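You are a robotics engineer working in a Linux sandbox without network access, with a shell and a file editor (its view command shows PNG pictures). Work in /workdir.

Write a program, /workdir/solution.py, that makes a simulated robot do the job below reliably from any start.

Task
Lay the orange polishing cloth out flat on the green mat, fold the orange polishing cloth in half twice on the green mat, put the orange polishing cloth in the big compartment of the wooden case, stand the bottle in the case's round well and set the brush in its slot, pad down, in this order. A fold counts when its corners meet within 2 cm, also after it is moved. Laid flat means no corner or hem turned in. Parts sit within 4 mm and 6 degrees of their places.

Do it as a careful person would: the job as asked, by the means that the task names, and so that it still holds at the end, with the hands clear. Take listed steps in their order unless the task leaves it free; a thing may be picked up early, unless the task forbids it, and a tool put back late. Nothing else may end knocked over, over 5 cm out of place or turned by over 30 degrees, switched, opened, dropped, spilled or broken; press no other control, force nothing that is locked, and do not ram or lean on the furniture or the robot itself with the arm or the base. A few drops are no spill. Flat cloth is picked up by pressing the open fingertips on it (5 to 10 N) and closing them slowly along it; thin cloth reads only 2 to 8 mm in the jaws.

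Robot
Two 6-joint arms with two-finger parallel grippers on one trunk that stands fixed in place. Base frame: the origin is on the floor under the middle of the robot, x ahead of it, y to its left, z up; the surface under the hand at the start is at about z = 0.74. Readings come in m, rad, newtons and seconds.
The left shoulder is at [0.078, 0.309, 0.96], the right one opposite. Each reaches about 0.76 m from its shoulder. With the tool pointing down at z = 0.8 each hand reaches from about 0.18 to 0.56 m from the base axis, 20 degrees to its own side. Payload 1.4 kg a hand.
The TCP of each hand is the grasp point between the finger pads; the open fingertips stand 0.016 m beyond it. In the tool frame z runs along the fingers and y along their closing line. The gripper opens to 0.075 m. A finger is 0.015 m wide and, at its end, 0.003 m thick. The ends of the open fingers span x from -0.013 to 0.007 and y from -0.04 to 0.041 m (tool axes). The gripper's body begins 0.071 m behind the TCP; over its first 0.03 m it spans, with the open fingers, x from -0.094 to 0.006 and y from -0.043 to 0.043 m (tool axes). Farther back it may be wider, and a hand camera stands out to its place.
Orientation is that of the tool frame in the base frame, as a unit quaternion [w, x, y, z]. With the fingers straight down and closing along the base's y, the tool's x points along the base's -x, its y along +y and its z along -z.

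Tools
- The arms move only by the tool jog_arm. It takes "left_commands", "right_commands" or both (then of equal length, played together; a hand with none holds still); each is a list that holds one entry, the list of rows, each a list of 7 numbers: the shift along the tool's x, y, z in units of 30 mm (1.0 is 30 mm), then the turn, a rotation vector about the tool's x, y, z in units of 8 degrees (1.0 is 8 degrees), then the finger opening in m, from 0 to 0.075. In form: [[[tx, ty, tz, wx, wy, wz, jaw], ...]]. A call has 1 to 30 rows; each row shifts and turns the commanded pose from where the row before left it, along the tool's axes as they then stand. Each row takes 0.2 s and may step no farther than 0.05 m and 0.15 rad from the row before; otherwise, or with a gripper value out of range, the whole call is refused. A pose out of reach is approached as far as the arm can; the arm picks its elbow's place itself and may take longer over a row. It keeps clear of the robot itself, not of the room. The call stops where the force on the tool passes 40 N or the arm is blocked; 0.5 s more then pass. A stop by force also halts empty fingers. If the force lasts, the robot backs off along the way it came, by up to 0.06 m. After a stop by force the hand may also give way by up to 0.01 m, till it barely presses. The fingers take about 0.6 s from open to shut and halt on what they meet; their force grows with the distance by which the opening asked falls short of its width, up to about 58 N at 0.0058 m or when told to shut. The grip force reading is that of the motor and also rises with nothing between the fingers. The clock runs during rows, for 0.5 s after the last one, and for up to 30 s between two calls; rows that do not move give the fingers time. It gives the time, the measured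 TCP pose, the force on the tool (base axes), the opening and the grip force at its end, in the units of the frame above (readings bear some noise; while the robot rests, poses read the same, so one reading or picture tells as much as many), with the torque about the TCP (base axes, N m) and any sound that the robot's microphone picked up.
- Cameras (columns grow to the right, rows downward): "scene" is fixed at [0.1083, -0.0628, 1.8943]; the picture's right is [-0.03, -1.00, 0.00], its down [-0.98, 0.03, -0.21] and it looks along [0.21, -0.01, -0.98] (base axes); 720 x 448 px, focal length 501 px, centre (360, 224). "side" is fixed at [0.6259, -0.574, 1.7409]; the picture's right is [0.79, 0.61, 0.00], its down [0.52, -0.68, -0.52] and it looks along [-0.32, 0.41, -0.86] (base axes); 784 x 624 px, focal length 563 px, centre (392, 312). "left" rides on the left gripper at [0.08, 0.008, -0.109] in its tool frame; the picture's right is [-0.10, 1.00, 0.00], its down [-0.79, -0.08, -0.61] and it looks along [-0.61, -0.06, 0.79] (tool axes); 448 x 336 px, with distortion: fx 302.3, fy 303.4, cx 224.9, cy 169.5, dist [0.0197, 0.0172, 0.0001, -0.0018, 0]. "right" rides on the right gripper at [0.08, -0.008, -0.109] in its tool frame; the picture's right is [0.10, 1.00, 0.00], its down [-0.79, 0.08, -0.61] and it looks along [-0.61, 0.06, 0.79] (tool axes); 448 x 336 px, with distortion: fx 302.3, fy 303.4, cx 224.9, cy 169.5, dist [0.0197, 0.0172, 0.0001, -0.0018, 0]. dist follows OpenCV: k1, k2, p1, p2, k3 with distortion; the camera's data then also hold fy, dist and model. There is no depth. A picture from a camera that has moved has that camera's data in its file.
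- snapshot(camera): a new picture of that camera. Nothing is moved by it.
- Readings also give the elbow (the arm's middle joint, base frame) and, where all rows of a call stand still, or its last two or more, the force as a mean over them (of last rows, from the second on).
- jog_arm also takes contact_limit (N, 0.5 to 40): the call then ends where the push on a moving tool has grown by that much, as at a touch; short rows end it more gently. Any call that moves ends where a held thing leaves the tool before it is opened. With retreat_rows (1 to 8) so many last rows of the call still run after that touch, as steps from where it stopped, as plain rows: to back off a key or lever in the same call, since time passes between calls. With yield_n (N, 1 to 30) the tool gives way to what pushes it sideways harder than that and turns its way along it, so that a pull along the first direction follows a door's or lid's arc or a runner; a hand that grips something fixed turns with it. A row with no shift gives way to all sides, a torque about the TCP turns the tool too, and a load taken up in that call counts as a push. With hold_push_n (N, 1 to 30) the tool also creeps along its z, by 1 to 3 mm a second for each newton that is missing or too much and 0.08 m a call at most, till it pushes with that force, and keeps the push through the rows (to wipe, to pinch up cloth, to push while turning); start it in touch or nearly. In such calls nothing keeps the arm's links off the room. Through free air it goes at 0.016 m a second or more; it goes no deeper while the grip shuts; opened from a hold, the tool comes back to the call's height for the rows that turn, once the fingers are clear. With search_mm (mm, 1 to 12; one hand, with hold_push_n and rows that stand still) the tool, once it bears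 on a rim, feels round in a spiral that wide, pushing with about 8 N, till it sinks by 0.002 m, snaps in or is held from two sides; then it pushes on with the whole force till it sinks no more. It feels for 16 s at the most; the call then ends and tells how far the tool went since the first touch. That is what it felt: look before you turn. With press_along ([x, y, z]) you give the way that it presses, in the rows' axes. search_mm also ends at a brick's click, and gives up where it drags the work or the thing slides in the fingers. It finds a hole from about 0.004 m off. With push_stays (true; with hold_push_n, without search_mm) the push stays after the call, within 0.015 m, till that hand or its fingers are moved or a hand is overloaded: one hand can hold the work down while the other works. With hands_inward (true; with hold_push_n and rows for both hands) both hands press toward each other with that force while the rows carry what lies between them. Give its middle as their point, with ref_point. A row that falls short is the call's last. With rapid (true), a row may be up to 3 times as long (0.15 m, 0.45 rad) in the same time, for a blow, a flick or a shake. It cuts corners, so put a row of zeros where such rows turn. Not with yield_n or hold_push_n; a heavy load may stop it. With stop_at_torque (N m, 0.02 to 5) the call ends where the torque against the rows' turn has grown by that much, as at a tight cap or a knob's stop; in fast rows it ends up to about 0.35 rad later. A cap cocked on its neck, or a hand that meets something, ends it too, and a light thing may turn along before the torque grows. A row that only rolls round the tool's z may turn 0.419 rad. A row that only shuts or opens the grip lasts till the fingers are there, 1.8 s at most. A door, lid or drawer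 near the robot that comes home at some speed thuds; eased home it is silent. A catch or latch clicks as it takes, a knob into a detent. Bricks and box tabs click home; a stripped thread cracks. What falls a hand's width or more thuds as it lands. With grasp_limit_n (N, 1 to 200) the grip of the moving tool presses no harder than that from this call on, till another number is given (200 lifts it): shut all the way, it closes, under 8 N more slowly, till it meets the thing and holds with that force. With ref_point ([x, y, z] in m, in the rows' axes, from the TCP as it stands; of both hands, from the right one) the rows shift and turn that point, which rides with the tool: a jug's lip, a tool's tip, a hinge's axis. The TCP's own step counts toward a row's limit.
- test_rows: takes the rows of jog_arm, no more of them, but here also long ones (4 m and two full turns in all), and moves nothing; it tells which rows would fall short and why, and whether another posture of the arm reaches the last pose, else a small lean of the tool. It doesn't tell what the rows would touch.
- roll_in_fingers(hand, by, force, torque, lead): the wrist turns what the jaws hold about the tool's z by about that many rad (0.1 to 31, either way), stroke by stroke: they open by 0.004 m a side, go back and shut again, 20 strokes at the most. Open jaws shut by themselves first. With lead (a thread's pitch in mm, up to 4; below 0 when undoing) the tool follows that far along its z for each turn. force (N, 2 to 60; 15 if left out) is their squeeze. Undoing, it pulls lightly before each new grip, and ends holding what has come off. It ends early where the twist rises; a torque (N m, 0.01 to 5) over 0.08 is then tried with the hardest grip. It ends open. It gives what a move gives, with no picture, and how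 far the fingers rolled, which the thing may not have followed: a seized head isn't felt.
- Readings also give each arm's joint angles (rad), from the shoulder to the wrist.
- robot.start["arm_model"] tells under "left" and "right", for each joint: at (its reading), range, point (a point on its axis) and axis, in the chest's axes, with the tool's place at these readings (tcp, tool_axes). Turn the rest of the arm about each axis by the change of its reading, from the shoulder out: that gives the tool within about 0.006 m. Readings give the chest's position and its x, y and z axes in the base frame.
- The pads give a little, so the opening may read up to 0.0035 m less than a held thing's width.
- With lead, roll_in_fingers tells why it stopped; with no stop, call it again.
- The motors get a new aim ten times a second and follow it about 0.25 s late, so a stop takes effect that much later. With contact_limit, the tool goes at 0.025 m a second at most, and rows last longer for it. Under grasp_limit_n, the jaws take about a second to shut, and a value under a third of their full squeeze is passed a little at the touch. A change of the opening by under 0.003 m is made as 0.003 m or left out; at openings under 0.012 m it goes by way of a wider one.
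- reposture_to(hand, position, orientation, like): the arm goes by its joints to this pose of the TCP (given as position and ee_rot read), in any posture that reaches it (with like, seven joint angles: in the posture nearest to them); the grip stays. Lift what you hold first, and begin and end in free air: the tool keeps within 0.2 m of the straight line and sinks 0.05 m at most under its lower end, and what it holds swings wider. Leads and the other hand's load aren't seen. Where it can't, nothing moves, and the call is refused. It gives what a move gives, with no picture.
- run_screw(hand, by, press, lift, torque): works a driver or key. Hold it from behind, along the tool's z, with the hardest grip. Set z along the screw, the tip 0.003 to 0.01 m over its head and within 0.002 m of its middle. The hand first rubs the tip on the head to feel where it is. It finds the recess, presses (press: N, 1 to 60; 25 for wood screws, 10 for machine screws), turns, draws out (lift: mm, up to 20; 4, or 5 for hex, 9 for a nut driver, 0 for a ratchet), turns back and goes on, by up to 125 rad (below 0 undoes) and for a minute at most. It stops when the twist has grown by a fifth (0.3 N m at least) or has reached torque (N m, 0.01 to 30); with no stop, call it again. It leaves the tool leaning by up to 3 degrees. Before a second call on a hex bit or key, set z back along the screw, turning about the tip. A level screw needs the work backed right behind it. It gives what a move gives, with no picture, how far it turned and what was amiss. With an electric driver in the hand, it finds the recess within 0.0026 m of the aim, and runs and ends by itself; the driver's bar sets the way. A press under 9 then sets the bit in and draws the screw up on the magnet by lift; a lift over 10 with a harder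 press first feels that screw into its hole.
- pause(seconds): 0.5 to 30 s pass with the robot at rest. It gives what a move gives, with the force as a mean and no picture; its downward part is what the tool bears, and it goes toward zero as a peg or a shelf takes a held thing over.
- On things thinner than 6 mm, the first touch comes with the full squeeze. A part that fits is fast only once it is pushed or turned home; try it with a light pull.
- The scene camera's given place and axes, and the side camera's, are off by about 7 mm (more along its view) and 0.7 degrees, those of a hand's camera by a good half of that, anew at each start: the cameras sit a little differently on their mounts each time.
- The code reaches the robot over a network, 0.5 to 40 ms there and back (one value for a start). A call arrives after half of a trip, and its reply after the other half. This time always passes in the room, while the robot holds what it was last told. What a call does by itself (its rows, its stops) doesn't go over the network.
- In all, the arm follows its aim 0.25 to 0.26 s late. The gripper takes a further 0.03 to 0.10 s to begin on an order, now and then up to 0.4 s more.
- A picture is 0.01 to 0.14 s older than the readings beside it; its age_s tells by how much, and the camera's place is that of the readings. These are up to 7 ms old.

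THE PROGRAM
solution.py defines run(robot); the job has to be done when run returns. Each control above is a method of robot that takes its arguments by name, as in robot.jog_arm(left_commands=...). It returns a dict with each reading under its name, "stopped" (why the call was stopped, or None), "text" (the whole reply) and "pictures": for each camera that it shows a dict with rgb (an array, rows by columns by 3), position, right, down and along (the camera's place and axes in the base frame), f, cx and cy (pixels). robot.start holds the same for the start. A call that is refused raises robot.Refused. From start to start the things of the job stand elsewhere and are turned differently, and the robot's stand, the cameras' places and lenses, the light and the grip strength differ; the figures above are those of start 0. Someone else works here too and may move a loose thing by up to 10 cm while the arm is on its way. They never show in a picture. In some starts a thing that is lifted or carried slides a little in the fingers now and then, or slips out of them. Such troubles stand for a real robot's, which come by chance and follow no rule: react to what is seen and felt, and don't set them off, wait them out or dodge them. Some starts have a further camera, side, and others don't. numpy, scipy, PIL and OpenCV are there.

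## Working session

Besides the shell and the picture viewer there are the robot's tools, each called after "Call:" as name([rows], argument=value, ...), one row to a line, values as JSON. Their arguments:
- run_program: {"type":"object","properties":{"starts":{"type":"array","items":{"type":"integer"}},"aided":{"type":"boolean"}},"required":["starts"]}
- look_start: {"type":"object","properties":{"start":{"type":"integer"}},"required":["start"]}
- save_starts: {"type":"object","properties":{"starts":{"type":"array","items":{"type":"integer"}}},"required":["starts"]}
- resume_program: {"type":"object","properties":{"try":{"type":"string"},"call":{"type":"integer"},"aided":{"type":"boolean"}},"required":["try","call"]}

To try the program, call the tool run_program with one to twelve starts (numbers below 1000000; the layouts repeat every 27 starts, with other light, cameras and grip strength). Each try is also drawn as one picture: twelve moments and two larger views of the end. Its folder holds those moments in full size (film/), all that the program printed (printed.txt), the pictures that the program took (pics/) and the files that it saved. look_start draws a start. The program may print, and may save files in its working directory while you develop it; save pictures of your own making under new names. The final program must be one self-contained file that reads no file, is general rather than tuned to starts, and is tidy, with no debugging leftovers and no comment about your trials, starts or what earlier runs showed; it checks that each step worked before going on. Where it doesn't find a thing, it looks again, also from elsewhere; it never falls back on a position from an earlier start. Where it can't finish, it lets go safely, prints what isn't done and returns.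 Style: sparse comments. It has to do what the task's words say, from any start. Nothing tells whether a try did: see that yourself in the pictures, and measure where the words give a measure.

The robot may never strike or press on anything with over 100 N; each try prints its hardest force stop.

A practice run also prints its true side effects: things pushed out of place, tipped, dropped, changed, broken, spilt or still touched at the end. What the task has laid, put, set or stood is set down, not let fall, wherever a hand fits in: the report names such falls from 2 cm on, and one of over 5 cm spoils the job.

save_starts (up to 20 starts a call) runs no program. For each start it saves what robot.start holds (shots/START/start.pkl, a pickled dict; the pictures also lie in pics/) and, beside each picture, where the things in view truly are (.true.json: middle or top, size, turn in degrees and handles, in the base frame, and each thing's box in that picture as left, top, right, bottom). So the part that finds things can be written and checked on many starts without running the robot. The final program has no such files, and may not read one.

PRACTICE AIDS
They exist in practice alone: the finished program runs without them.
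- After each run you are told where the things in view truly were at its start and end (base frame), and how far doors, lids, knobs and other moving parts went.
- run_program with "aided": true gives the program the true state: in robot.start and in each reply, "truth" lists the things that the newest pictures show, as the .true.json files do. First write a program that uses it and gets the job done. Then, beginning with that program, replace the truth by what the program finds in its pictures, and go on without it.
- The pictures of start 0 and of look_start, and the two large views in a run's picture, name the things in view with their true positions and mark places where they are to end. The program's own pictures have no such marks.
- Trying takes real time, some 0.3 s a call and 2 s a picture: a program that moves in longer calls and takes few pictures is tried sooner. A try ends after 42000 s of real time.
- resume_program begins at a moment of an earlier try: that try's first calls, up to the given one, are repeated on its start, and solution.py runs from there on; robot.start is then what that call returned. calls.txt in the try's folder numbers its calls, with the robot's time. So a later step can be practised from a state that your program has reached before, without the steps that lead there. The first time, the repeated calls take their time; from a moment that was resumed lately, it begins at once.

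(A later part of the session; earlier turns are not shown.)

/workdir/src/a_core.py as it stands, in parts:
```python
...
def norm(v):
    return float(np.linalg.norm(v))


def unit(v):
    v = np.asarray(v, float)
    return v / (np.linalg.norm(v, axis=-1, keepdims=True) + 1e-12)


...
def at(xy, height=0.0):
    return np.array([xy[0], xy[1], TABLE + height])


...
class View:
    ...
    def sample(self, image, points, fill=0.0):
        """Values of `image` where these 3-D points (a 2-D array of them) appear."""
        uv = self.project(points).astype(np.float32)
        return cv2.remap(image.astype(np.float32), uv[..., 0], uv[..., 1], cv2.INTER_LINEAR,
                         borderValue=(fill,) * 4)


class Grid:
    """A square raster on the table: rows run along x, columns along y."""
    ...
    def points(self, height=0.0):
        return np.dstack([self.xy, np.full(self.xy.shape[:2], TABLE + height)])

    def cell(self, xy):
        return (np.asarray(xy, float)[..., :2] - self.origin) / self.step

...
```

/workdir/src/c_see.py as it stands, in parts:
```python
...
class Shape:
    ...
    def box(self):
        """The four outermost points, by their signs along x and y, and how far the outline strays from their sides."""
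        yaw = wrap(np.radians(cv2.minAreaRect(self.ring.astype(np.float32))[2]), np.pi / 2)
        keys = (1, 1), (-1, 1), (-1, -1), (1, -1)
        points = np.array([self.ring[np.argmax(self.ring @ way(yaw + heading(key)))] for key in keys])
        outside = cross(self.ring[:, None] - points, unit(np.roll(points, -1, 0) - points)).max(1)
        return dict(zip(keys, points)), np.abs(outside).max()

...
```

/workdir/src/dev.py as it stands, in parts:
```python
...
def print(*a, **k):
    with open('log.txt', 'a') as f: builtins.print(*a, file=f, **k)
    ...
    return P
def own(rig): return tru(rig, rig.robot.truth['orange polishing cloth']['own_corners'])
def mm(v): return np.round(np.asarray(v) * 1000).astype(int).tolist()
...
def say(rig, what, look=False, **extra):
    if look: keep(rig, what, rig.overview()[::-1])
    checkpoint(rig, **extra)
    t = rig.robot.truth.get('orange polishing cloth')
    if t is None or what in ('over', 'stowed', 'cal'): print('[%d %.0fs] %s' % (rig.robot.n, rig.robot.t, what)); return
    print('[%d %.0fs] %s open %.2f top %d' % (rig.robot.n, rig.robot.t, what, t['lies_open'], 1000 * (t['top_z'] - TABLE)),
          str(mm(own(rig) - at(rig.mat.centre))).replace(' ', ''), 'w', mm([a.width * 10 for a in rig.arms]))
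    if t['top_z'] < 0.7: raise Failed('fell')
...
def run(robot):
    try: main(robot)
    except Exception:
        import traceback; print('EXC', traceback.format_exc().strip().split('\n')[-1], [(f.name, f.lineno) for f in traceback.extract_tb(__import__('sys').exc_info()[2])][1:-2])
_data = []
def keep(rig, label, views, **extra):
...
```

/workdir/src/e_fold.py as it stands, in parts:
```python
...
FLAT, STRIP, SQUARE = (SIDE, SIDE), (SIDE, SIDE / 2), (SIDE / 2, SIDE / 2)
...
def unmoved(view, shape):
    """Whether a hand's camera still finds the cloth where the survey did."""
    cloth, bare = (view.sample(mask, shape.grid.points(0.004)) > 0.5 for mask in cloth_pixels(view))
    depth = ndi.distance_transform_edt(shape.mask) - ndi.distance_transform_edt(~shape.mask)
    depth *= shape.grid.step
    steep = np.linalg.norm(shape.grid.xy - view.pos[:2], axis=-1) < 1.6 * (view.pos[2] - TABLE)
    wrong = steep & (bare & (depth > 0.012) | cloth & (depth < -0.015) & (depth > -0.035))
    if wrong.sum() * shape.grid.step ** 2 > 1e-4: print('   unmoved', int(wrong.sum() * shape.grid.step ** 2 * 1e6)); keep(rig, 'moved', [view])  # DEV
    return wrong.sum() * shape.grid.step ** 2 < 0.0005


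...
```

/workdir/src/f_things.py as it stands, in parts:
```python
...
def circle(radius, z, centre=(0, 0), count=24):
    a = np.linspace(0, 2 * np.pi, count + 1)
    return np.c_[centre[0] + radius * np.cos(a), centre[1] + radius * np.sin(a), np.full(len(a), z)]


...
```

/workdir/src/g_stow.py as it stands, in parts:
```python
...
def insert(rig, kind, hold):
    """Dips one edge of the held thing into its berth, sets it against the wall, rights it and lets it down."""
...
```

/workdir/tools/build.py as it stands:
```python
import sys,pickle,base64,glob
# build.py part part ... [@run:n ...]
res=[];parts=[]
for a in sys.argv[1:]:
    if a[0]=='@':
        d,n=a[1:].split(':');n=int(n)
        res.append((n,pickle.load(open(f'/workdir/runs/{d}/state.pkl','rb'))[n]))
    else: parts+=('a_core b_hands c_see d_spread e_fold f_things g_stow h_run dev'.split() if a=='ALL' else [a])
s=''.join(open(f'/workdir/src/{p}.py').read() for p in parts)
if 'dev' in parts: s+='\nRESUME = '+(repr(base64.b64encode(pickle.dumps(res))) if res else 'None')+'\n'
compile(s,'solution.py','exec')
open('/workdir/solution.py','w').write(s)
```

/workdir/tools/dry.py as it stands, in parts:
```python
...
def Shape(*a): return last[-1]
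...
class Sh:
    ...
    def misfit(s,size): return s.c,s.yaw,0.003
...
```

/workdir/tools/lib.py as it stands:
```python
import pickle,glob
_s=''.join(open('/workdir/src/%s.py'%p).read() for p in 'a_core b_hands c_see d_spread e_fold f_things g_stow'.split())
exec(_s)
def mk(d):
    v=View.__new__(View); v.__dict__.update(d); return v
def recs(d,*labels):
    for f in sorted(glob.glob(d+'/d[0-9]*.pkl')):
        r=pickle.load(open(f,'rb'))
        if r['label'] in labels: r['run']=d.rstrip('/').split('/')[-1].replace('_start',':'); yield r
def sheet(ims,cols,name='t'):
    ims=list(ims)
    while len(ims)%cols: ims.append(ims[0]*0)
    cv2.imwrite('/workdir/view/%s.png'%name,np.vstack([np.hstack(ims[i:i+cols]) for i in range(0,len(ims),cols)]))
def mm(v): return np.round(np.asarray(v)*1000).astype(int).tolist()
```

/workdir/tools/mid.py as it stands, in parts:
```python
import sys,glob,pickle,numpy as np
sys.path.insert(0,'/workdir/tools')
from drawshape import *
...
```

```bash
cd /workdir && sed -i "s/; keep(rig, 'moved', \[view\])  # DEV/; _moved.append((view.__dict__, shape.mask, shape.grid.origin)); pickle.dump(_moved, open('moved.pkl', 'wb'))  # DEV/" src/e_fold.py && sed -i 's/^_data = \[\]/_data = []; _moved = []/' src/dev.py && cat >> tools/build.py <<'P'
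import symtable,builtins
top=symtable.symtable(s,'s','exec'); known={x.get_name() for x in top.get_symbols() if x.is_assigned() or x.is_imported() or x.is_namespace()}|set(dir(builtins))
def walk(t):
    for x in t.get_symbols():
        if x.is_global() and x.is_referenced() and x.get_name() not in known: print('UNDEFINED',x.get_name(),'in',t.get_name())
    for c in t.get_children(): walk(c)
walk(top)
import re,collections
print(*['TWICE '+k for k,v in collections.Counter(re.findall(r'^def (\w+)',s,re.M)).items() if v>1 and k not in('run','spreadof')],end='')
P
cat > tools/seq.py <<'P'
import sys; sys.path.insert(0,'/workdir/tools')
from lib import *
import os
# seq.py run[:first:last] ...: plan views of the surveys
ims=[];H=float(os.environ.get('H',0.24));W=int(os.environ.get('W',196))
for a in sys.argv[1:]:
    d,*rg=a.split(':'); lo,hi=map(int,rg) if rg else (0,9999)
    for r in recs(glob.glob('/workdir/runs/%s'%d)[0],'survey'):
        if not lo<=r['n']<=hi: continue
        vs=[mk(v) for v in r['views']]; g=Grid(r['mat'][0]+[0,-0.03],H,2*H/(W-1))
        v=max(vs,key=lambda v:-unit(at(r['mat'][0])-v.pos)[2])
        im=v.sample(v.rgb,g.points()).astype(np.uint8)[...,::-1].copy()
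        for i,p in enumerate(g.cell(r['own'])): cv2.circle(im,(int(p[1]),int(p[0])),2,[(255,0,0),(255,255,255),(0,0,0),(255,0,255)][i],-1)
        im=im[::-1,::-1].copy()
        cv2.putText(im,'%s %d %s'%(r['run'].split(':')[1],r['n'],''.join(c for c,t in zip('LR',r['tips']) if t is not None)),(3,12),0,0.42,(255,255,255),1)
        ims.append(im)
sheet(ims,int(os.environ.get('C',10)))
P
python3 tools/seq.py 124_start5 124_start20
```

```text
(no output)
```

View /workdir/view/t.png

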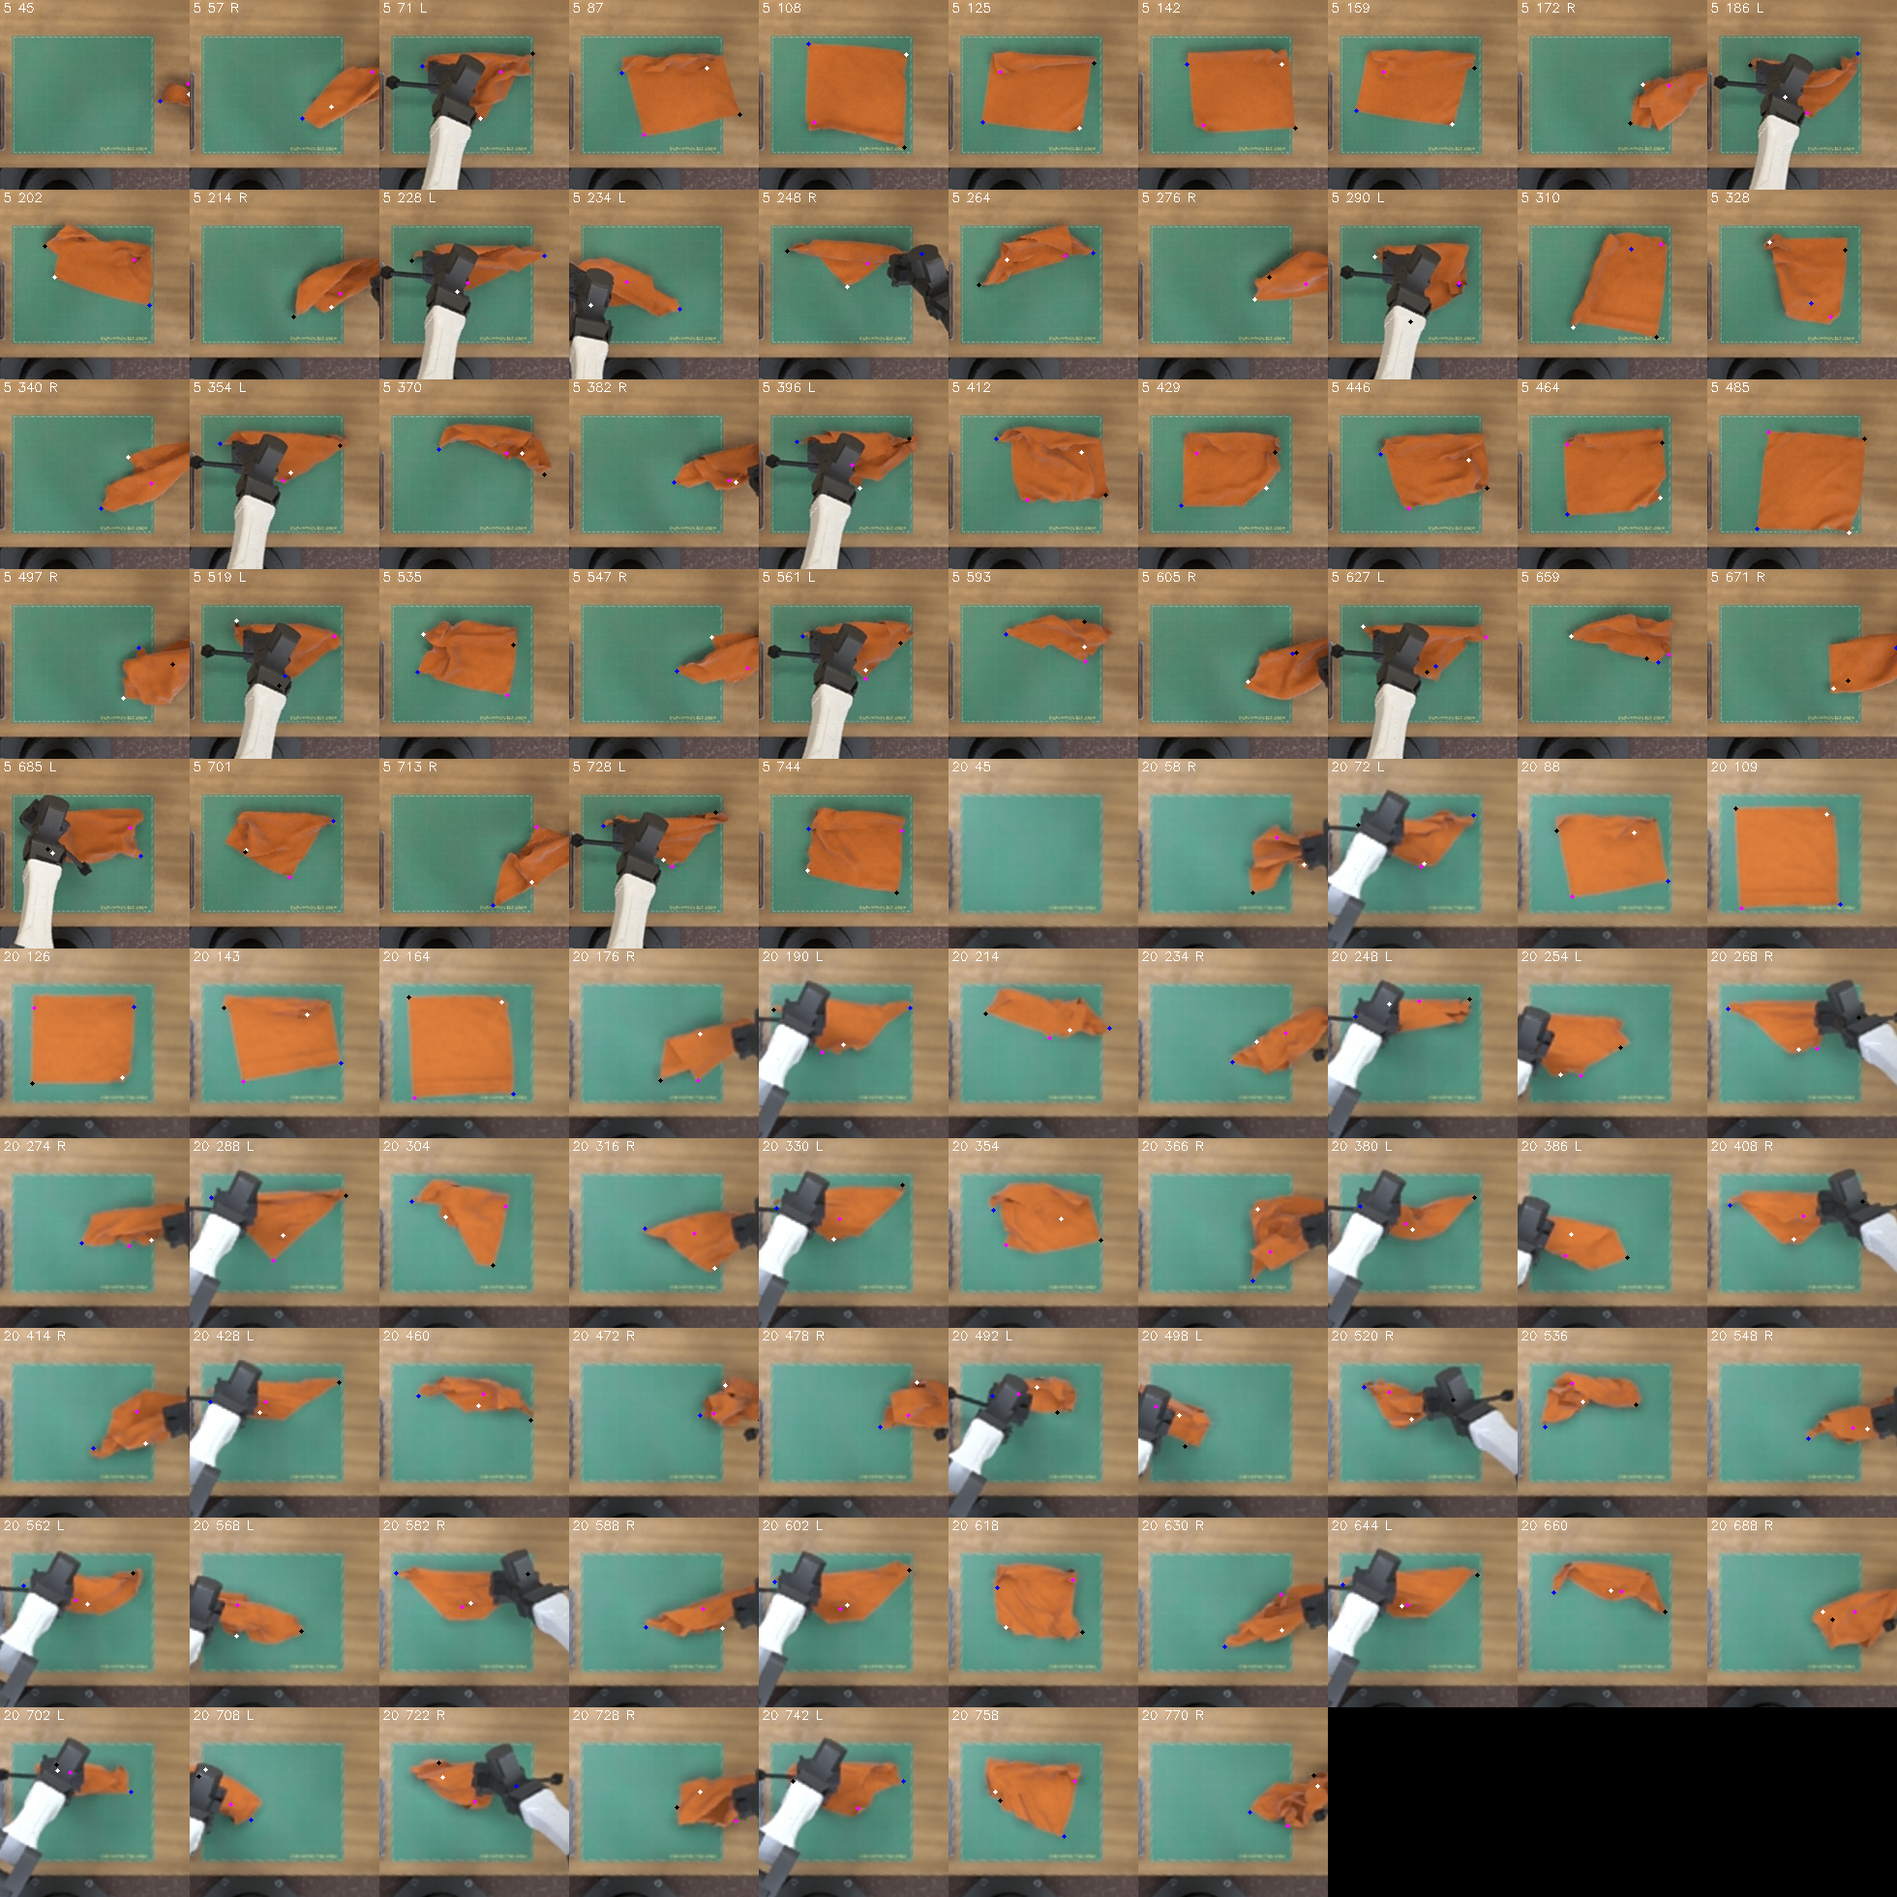

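```bash
cd /workdir && cat > tools/near.py <<'P'
import sys; sys.path.insert(0,'/workdir/tools')
from lib import *
ims=[]
for d in sorted(sum((glob.glob('/workdir/runs/'+a) for a in sys.argv[2:]),[])):
    for r in recs(d,'survey'):
        t=r['truth']['orange polishing cloth']
        if t['lies_open']<float(sys.argv[1]): continue
        vs=[mk(v) for v in r['views']]; g=Grid(r['own'][:,:2].mean(0),0.16,0.0014)
        sh=Shape(vs,Grid(r['mat'][0]+[0,-0.1],0.48,0.0015))
        v=max(vs,key=lambda v:-unit(at(r['mat'][0])-v.pos)[2]/norm(at(r['mat'][0])-v.pos))
        im=v.sample(v.rgb,g.points()).astype(np.uint8)[...,::-1].copy()
        for p in g.cell(sh.ring)[::3]: im[int(np.clip(p[0],0,len(im)-1)),int(np.clip(p[1],0,len(im)-1))]=255
        for p in g.cell(r['own']): cv2.circle(im,(int(p[1]),int(p[0])),2,(255,0,0),-1)
        im=im[::-1,::-1].copy()
        for p,z in zip(len(im)-g.cell(r['own']),r['own'][:,2]):
            q=p+(len(im)/2-p)*0.25
            if z>0.744: cv2.putText(im,'%d'%(1000*(z-.74)),(int(q[1])-6,int(q[0])+4),0,0.4,(0,0,0),1)
        cv2.putText(im,'%s %d v%d open %.2f m%d s%d'%(r['run'].split(':')[1],r['n'],len(vs),t['lies_open'],1000*sh.misfit(FLAT)[2],1000*sh.box()[1]),(3,12),0,0.42,(255,255,255),1)
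        ims.append(im)
sheet(ims,8)
P
python3 tools/near.py 0.84 '124_*'
```

```text
(no output)
```

View /workdir/view/t.png

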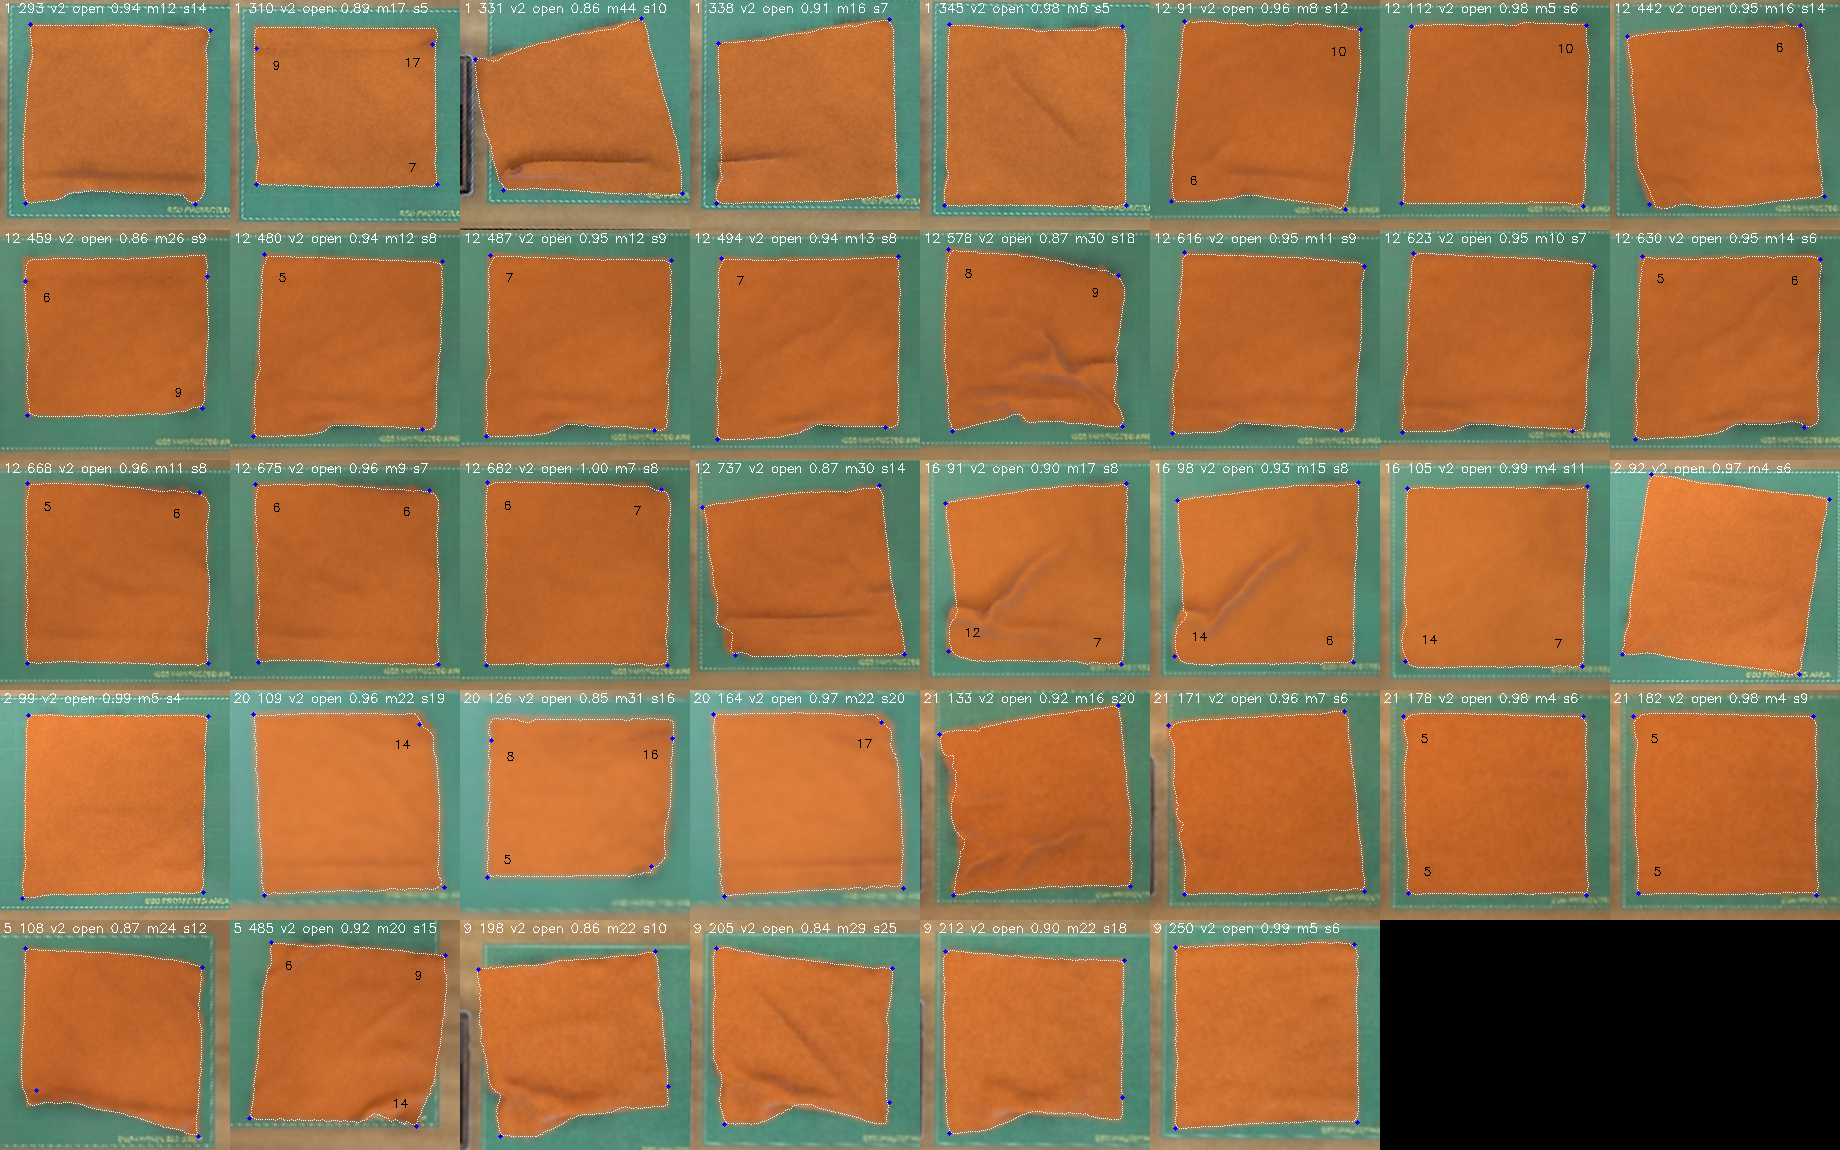

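```bash
cd /workdir && f() { cut -c1-190 runs/124_start$1/log.txt | awk -v a=$2 -v b=$3 '/^ *\[[0-9]+/{s=$0; sub(/^ *\[/,"",s); n=s+0} n>=a&&n<=b'; echo; }; f 20 492 515; f 12 112 183; f 9 55 90; for s in 1 5 9 12 20; do grep -B0 -A3 'hang' runs/124_start$s/log.txt | grep -B1 'free area 0.[89]\|free area 1' | grep hang | cut -c1-36 | tr '\n' ' '; echo; done; CROP=0 python3 tools/raw.py runs/124_start12 f,h 6 320 0 12
```

```text
[492 939s] folded open 0.23 top 42 [[69,101,32],[90,-14,0],[26,-64,9],[73,34,21]] w [28, 251]
   corners [([62, 107], 31, 7.2, 0.88, 'T'), ([70, -111], 195, 9.2, 0.79, ''), ([30, -92], 183, 12.1, 0.94, '')]
[498 949s] trail left far 0.192 open 0.25 top 77 [[43,228,73],[20,109,5],[-59,93,7],[43,167,40]] w [28, 251]
   ! stopped 503 stopped in row 1 (right hand): the force on the tool passed its limit at 40 N (the readings are from after the stop); the commanded pose is now the measured one
   take right [-53, 64] c2 miss 29 body -0.1 tilt 0.65 gap 40 w 0
   take right [-51, 60] c2 miss 29 body -0.1 tilt 0.65 gap 50 w 19
[514 979s]   hang 0.185 of 0.187 open 0.22 top 253 [[-171,111,238],[-154,-12,106],[-178,-106,253],[-179,55,206]] w [28, 15]

[112 194s] free area 1.02 stray 6 open 0.98 top 10 [[-129,132,1],[-133,-122,2],[120,-126,10],[119,119,1]] w [252, 252]
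[112 194s]   stretch misfit 5 moves 15 open 0.98 top 10 [[-129,132,1],[-133,-122,2],[120,-126,10],[119,119,1]] w [252, 252]
   tool left -1.57 0.35
   tool right -1.42 0.00
[122 207s] pinched1 open 0.87 top 26 [[-115,132,1],[-114,-123,1],[103,-126,9],[101,122,1]] w [15, 18]
[125 215s] hang1 open 0.15 top 160 [[-129,87,24],[126,91,37],[130,116,46],[-119,110,30]] w [15, 18]
[127 219s] down1 open 0.48 top 34 [[-128,30,1],[128,44,1],[128,41,11],[-120,31,2]] w [15, 18]
   ! 130 left hand out of reach, approached as far as the arm can: row 2 (row 2: the arm would meet the other arm; short by 0.025 m and 0.0 rad)
   ! 131 left hand out of reach, approached as far as the arm can: row 1 (row 1: the arm would meet the other arm; short by 0.04 m and 0.052 rad)
[138 235s] fold_once [65, 4, 67] open 0.51 top 12 [[-128,30,1],[128,44,1],[128,41,11],[-119,31,2]] w [234, 255]
   spread 256/256 extents [257, 129] yaw 0.05
  [144] begun    [[12,-4],[11,-5],[-13,1],[-13,2]] w [504, 21] [[-2, 4, 0], [4, 2, 2]]
  [149] lift     [[23,-20],[22,-21],[-30,-13],[-31,-13]] w [750, 21] [[4, -36, 41], [0, -1, 57]]
   apart 19
  [151] shut     [[40,-11],[40,-13],[-35,-11],[-35,-11]] w [78, 21] [[3, -37, 40], [0, 0, 57]]
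[157 280s] hang2 open 0.07 top 165 [[91,104,18],[80,143,48],[91,146,49],[82,114,36]] w [24, 297]
[166 294s] fold_twice [94, 119, 12] open 0.29 top 16 [[-8,71,1],[-51,84,1],[-48,83,11],[-30,67,1]] w [255, 267]
   spread 45/45 extents [141, 148] yaw 0.55
[171 303s] shut tilt 0.00 open 0.29 top 34 [[-13,76,2],[-59,87,1],[-83,81,10],[-32,72,1]] w [27, 267]
[174 308s] hang2 open 0.10 top 181 [[108,97,21],[88,123,36],[99,156,65],[90,92,30]] w [27, 267]
[183 323s] tidy [98, 113, 22] open 0.31 top 28 [[-7,82,1],[-46,92,1],[-84,87,5],[-25,72,1]] w [246, 267]
   spread 77/77 extents [154, 156] yaw 0.50
Spreading the cloth anew: the second fold is askew

[58 86s] trail right far 0.240 open 0.40 top 63 [[17,-59,1],[-107,-1,1],[22,5,1],[42,-212,1]] w [249, 14]
   ! 61 left hand out of reach, approached as far as the arm can: row 4 (row 4: the arm would meet the other arm; short by 0.015 m and 0.052 rad)
   take left [-128, -8] c1 miss 21 body 0.0 tilt 0.50 gap 40 w 400
   ! 66 left hand out of reach, approached as far as the arm can: row 3 (row 3: the arm would meet the other arm; short by 0.009 m and 0.017 rad)
   take left [-126, -8] c1 miss 20 body 0.0 tilt 0.55 gap 50 w 499
   ! 71 left hand out of reach, approached as far as the arm can: row 2 (row 2: the arm would meet the other arm; short by 0.003 m and 0.0 rad)
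   take left [-128, -8] c1 miss 21 body 0.0 tilt 0.55 gap 60 w 600
[80 117s] trail right far 0.260 open 0.46 top 45 [[8,-23,1],[-140,4,1],[31,-7,1],[46,-214,1]] w [249, 14]
   ! 83 left hand out of reach, approached as far as the arm can: row 2 (row 2: the arm would meet the other arm; short by 0.023 m and 0.0 rad)
   take left [-149, -11] c1 miss 17 body 0.0 tilt 0.45 gap 40 w 400
   ! 88 left hand out of reach, approached as far as the arm can: row 3 (row 3: the arm would meet the other arm; short by 0.007 m and 0.07 rad)
   take left [-154, -1] c1 miss 15 body 0.0 tilt 0.40 gap 50 w 499
   take left [-148, -4] c1 miss 11 body 0.0 tilt 0.50 gap 60 w 78

[281 520s]   hang 0.234 of 0.238 ope [302 560s]   hang 0.238 of 0.245 ope [319 592s]   hang 0.238 of 0.238 ope 
[96 169s]   hang 0.234 of 0.238 open [134 236s]   hang 0.228 of 0.236 ope [473 922s]   hang 0.218 of 0.229 ope 
[186 307s]   hang 0.201 of 0.208 ope [238 405s]   hang 0.235 of 0.238 ope 
[79 136s]   hang 0.215 of 0.224 open [100 177s]   hang 0.228 of 0.238 ope [430 853s]   hang 0.211 of 0.220 ope [451 894s]   hang 0.232 of 0.235 ope [468 930s]   hang 0.239 of 0.238 ope [503 990s]   hang 0.244 of 0.248 ope [520 1025s]   hang 0.238 of 0.238 op [566 1122s]   hang 0.215 of 0.228 op [604 1195s]   hang 0.237 of 0.238 op [639 1264s]   hang 0.243 of 0.248 op [656 1299s]   hang 0.238 of 0.238 op [725 1433s]   hang 0.225 of 0.228 op 
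[97 172s]   hang 0.234 of 0.238 open [118 212s]   hang 0.234 of 0.240 ope [152 282s]   hang 0.235 of 0.238 ope 
```

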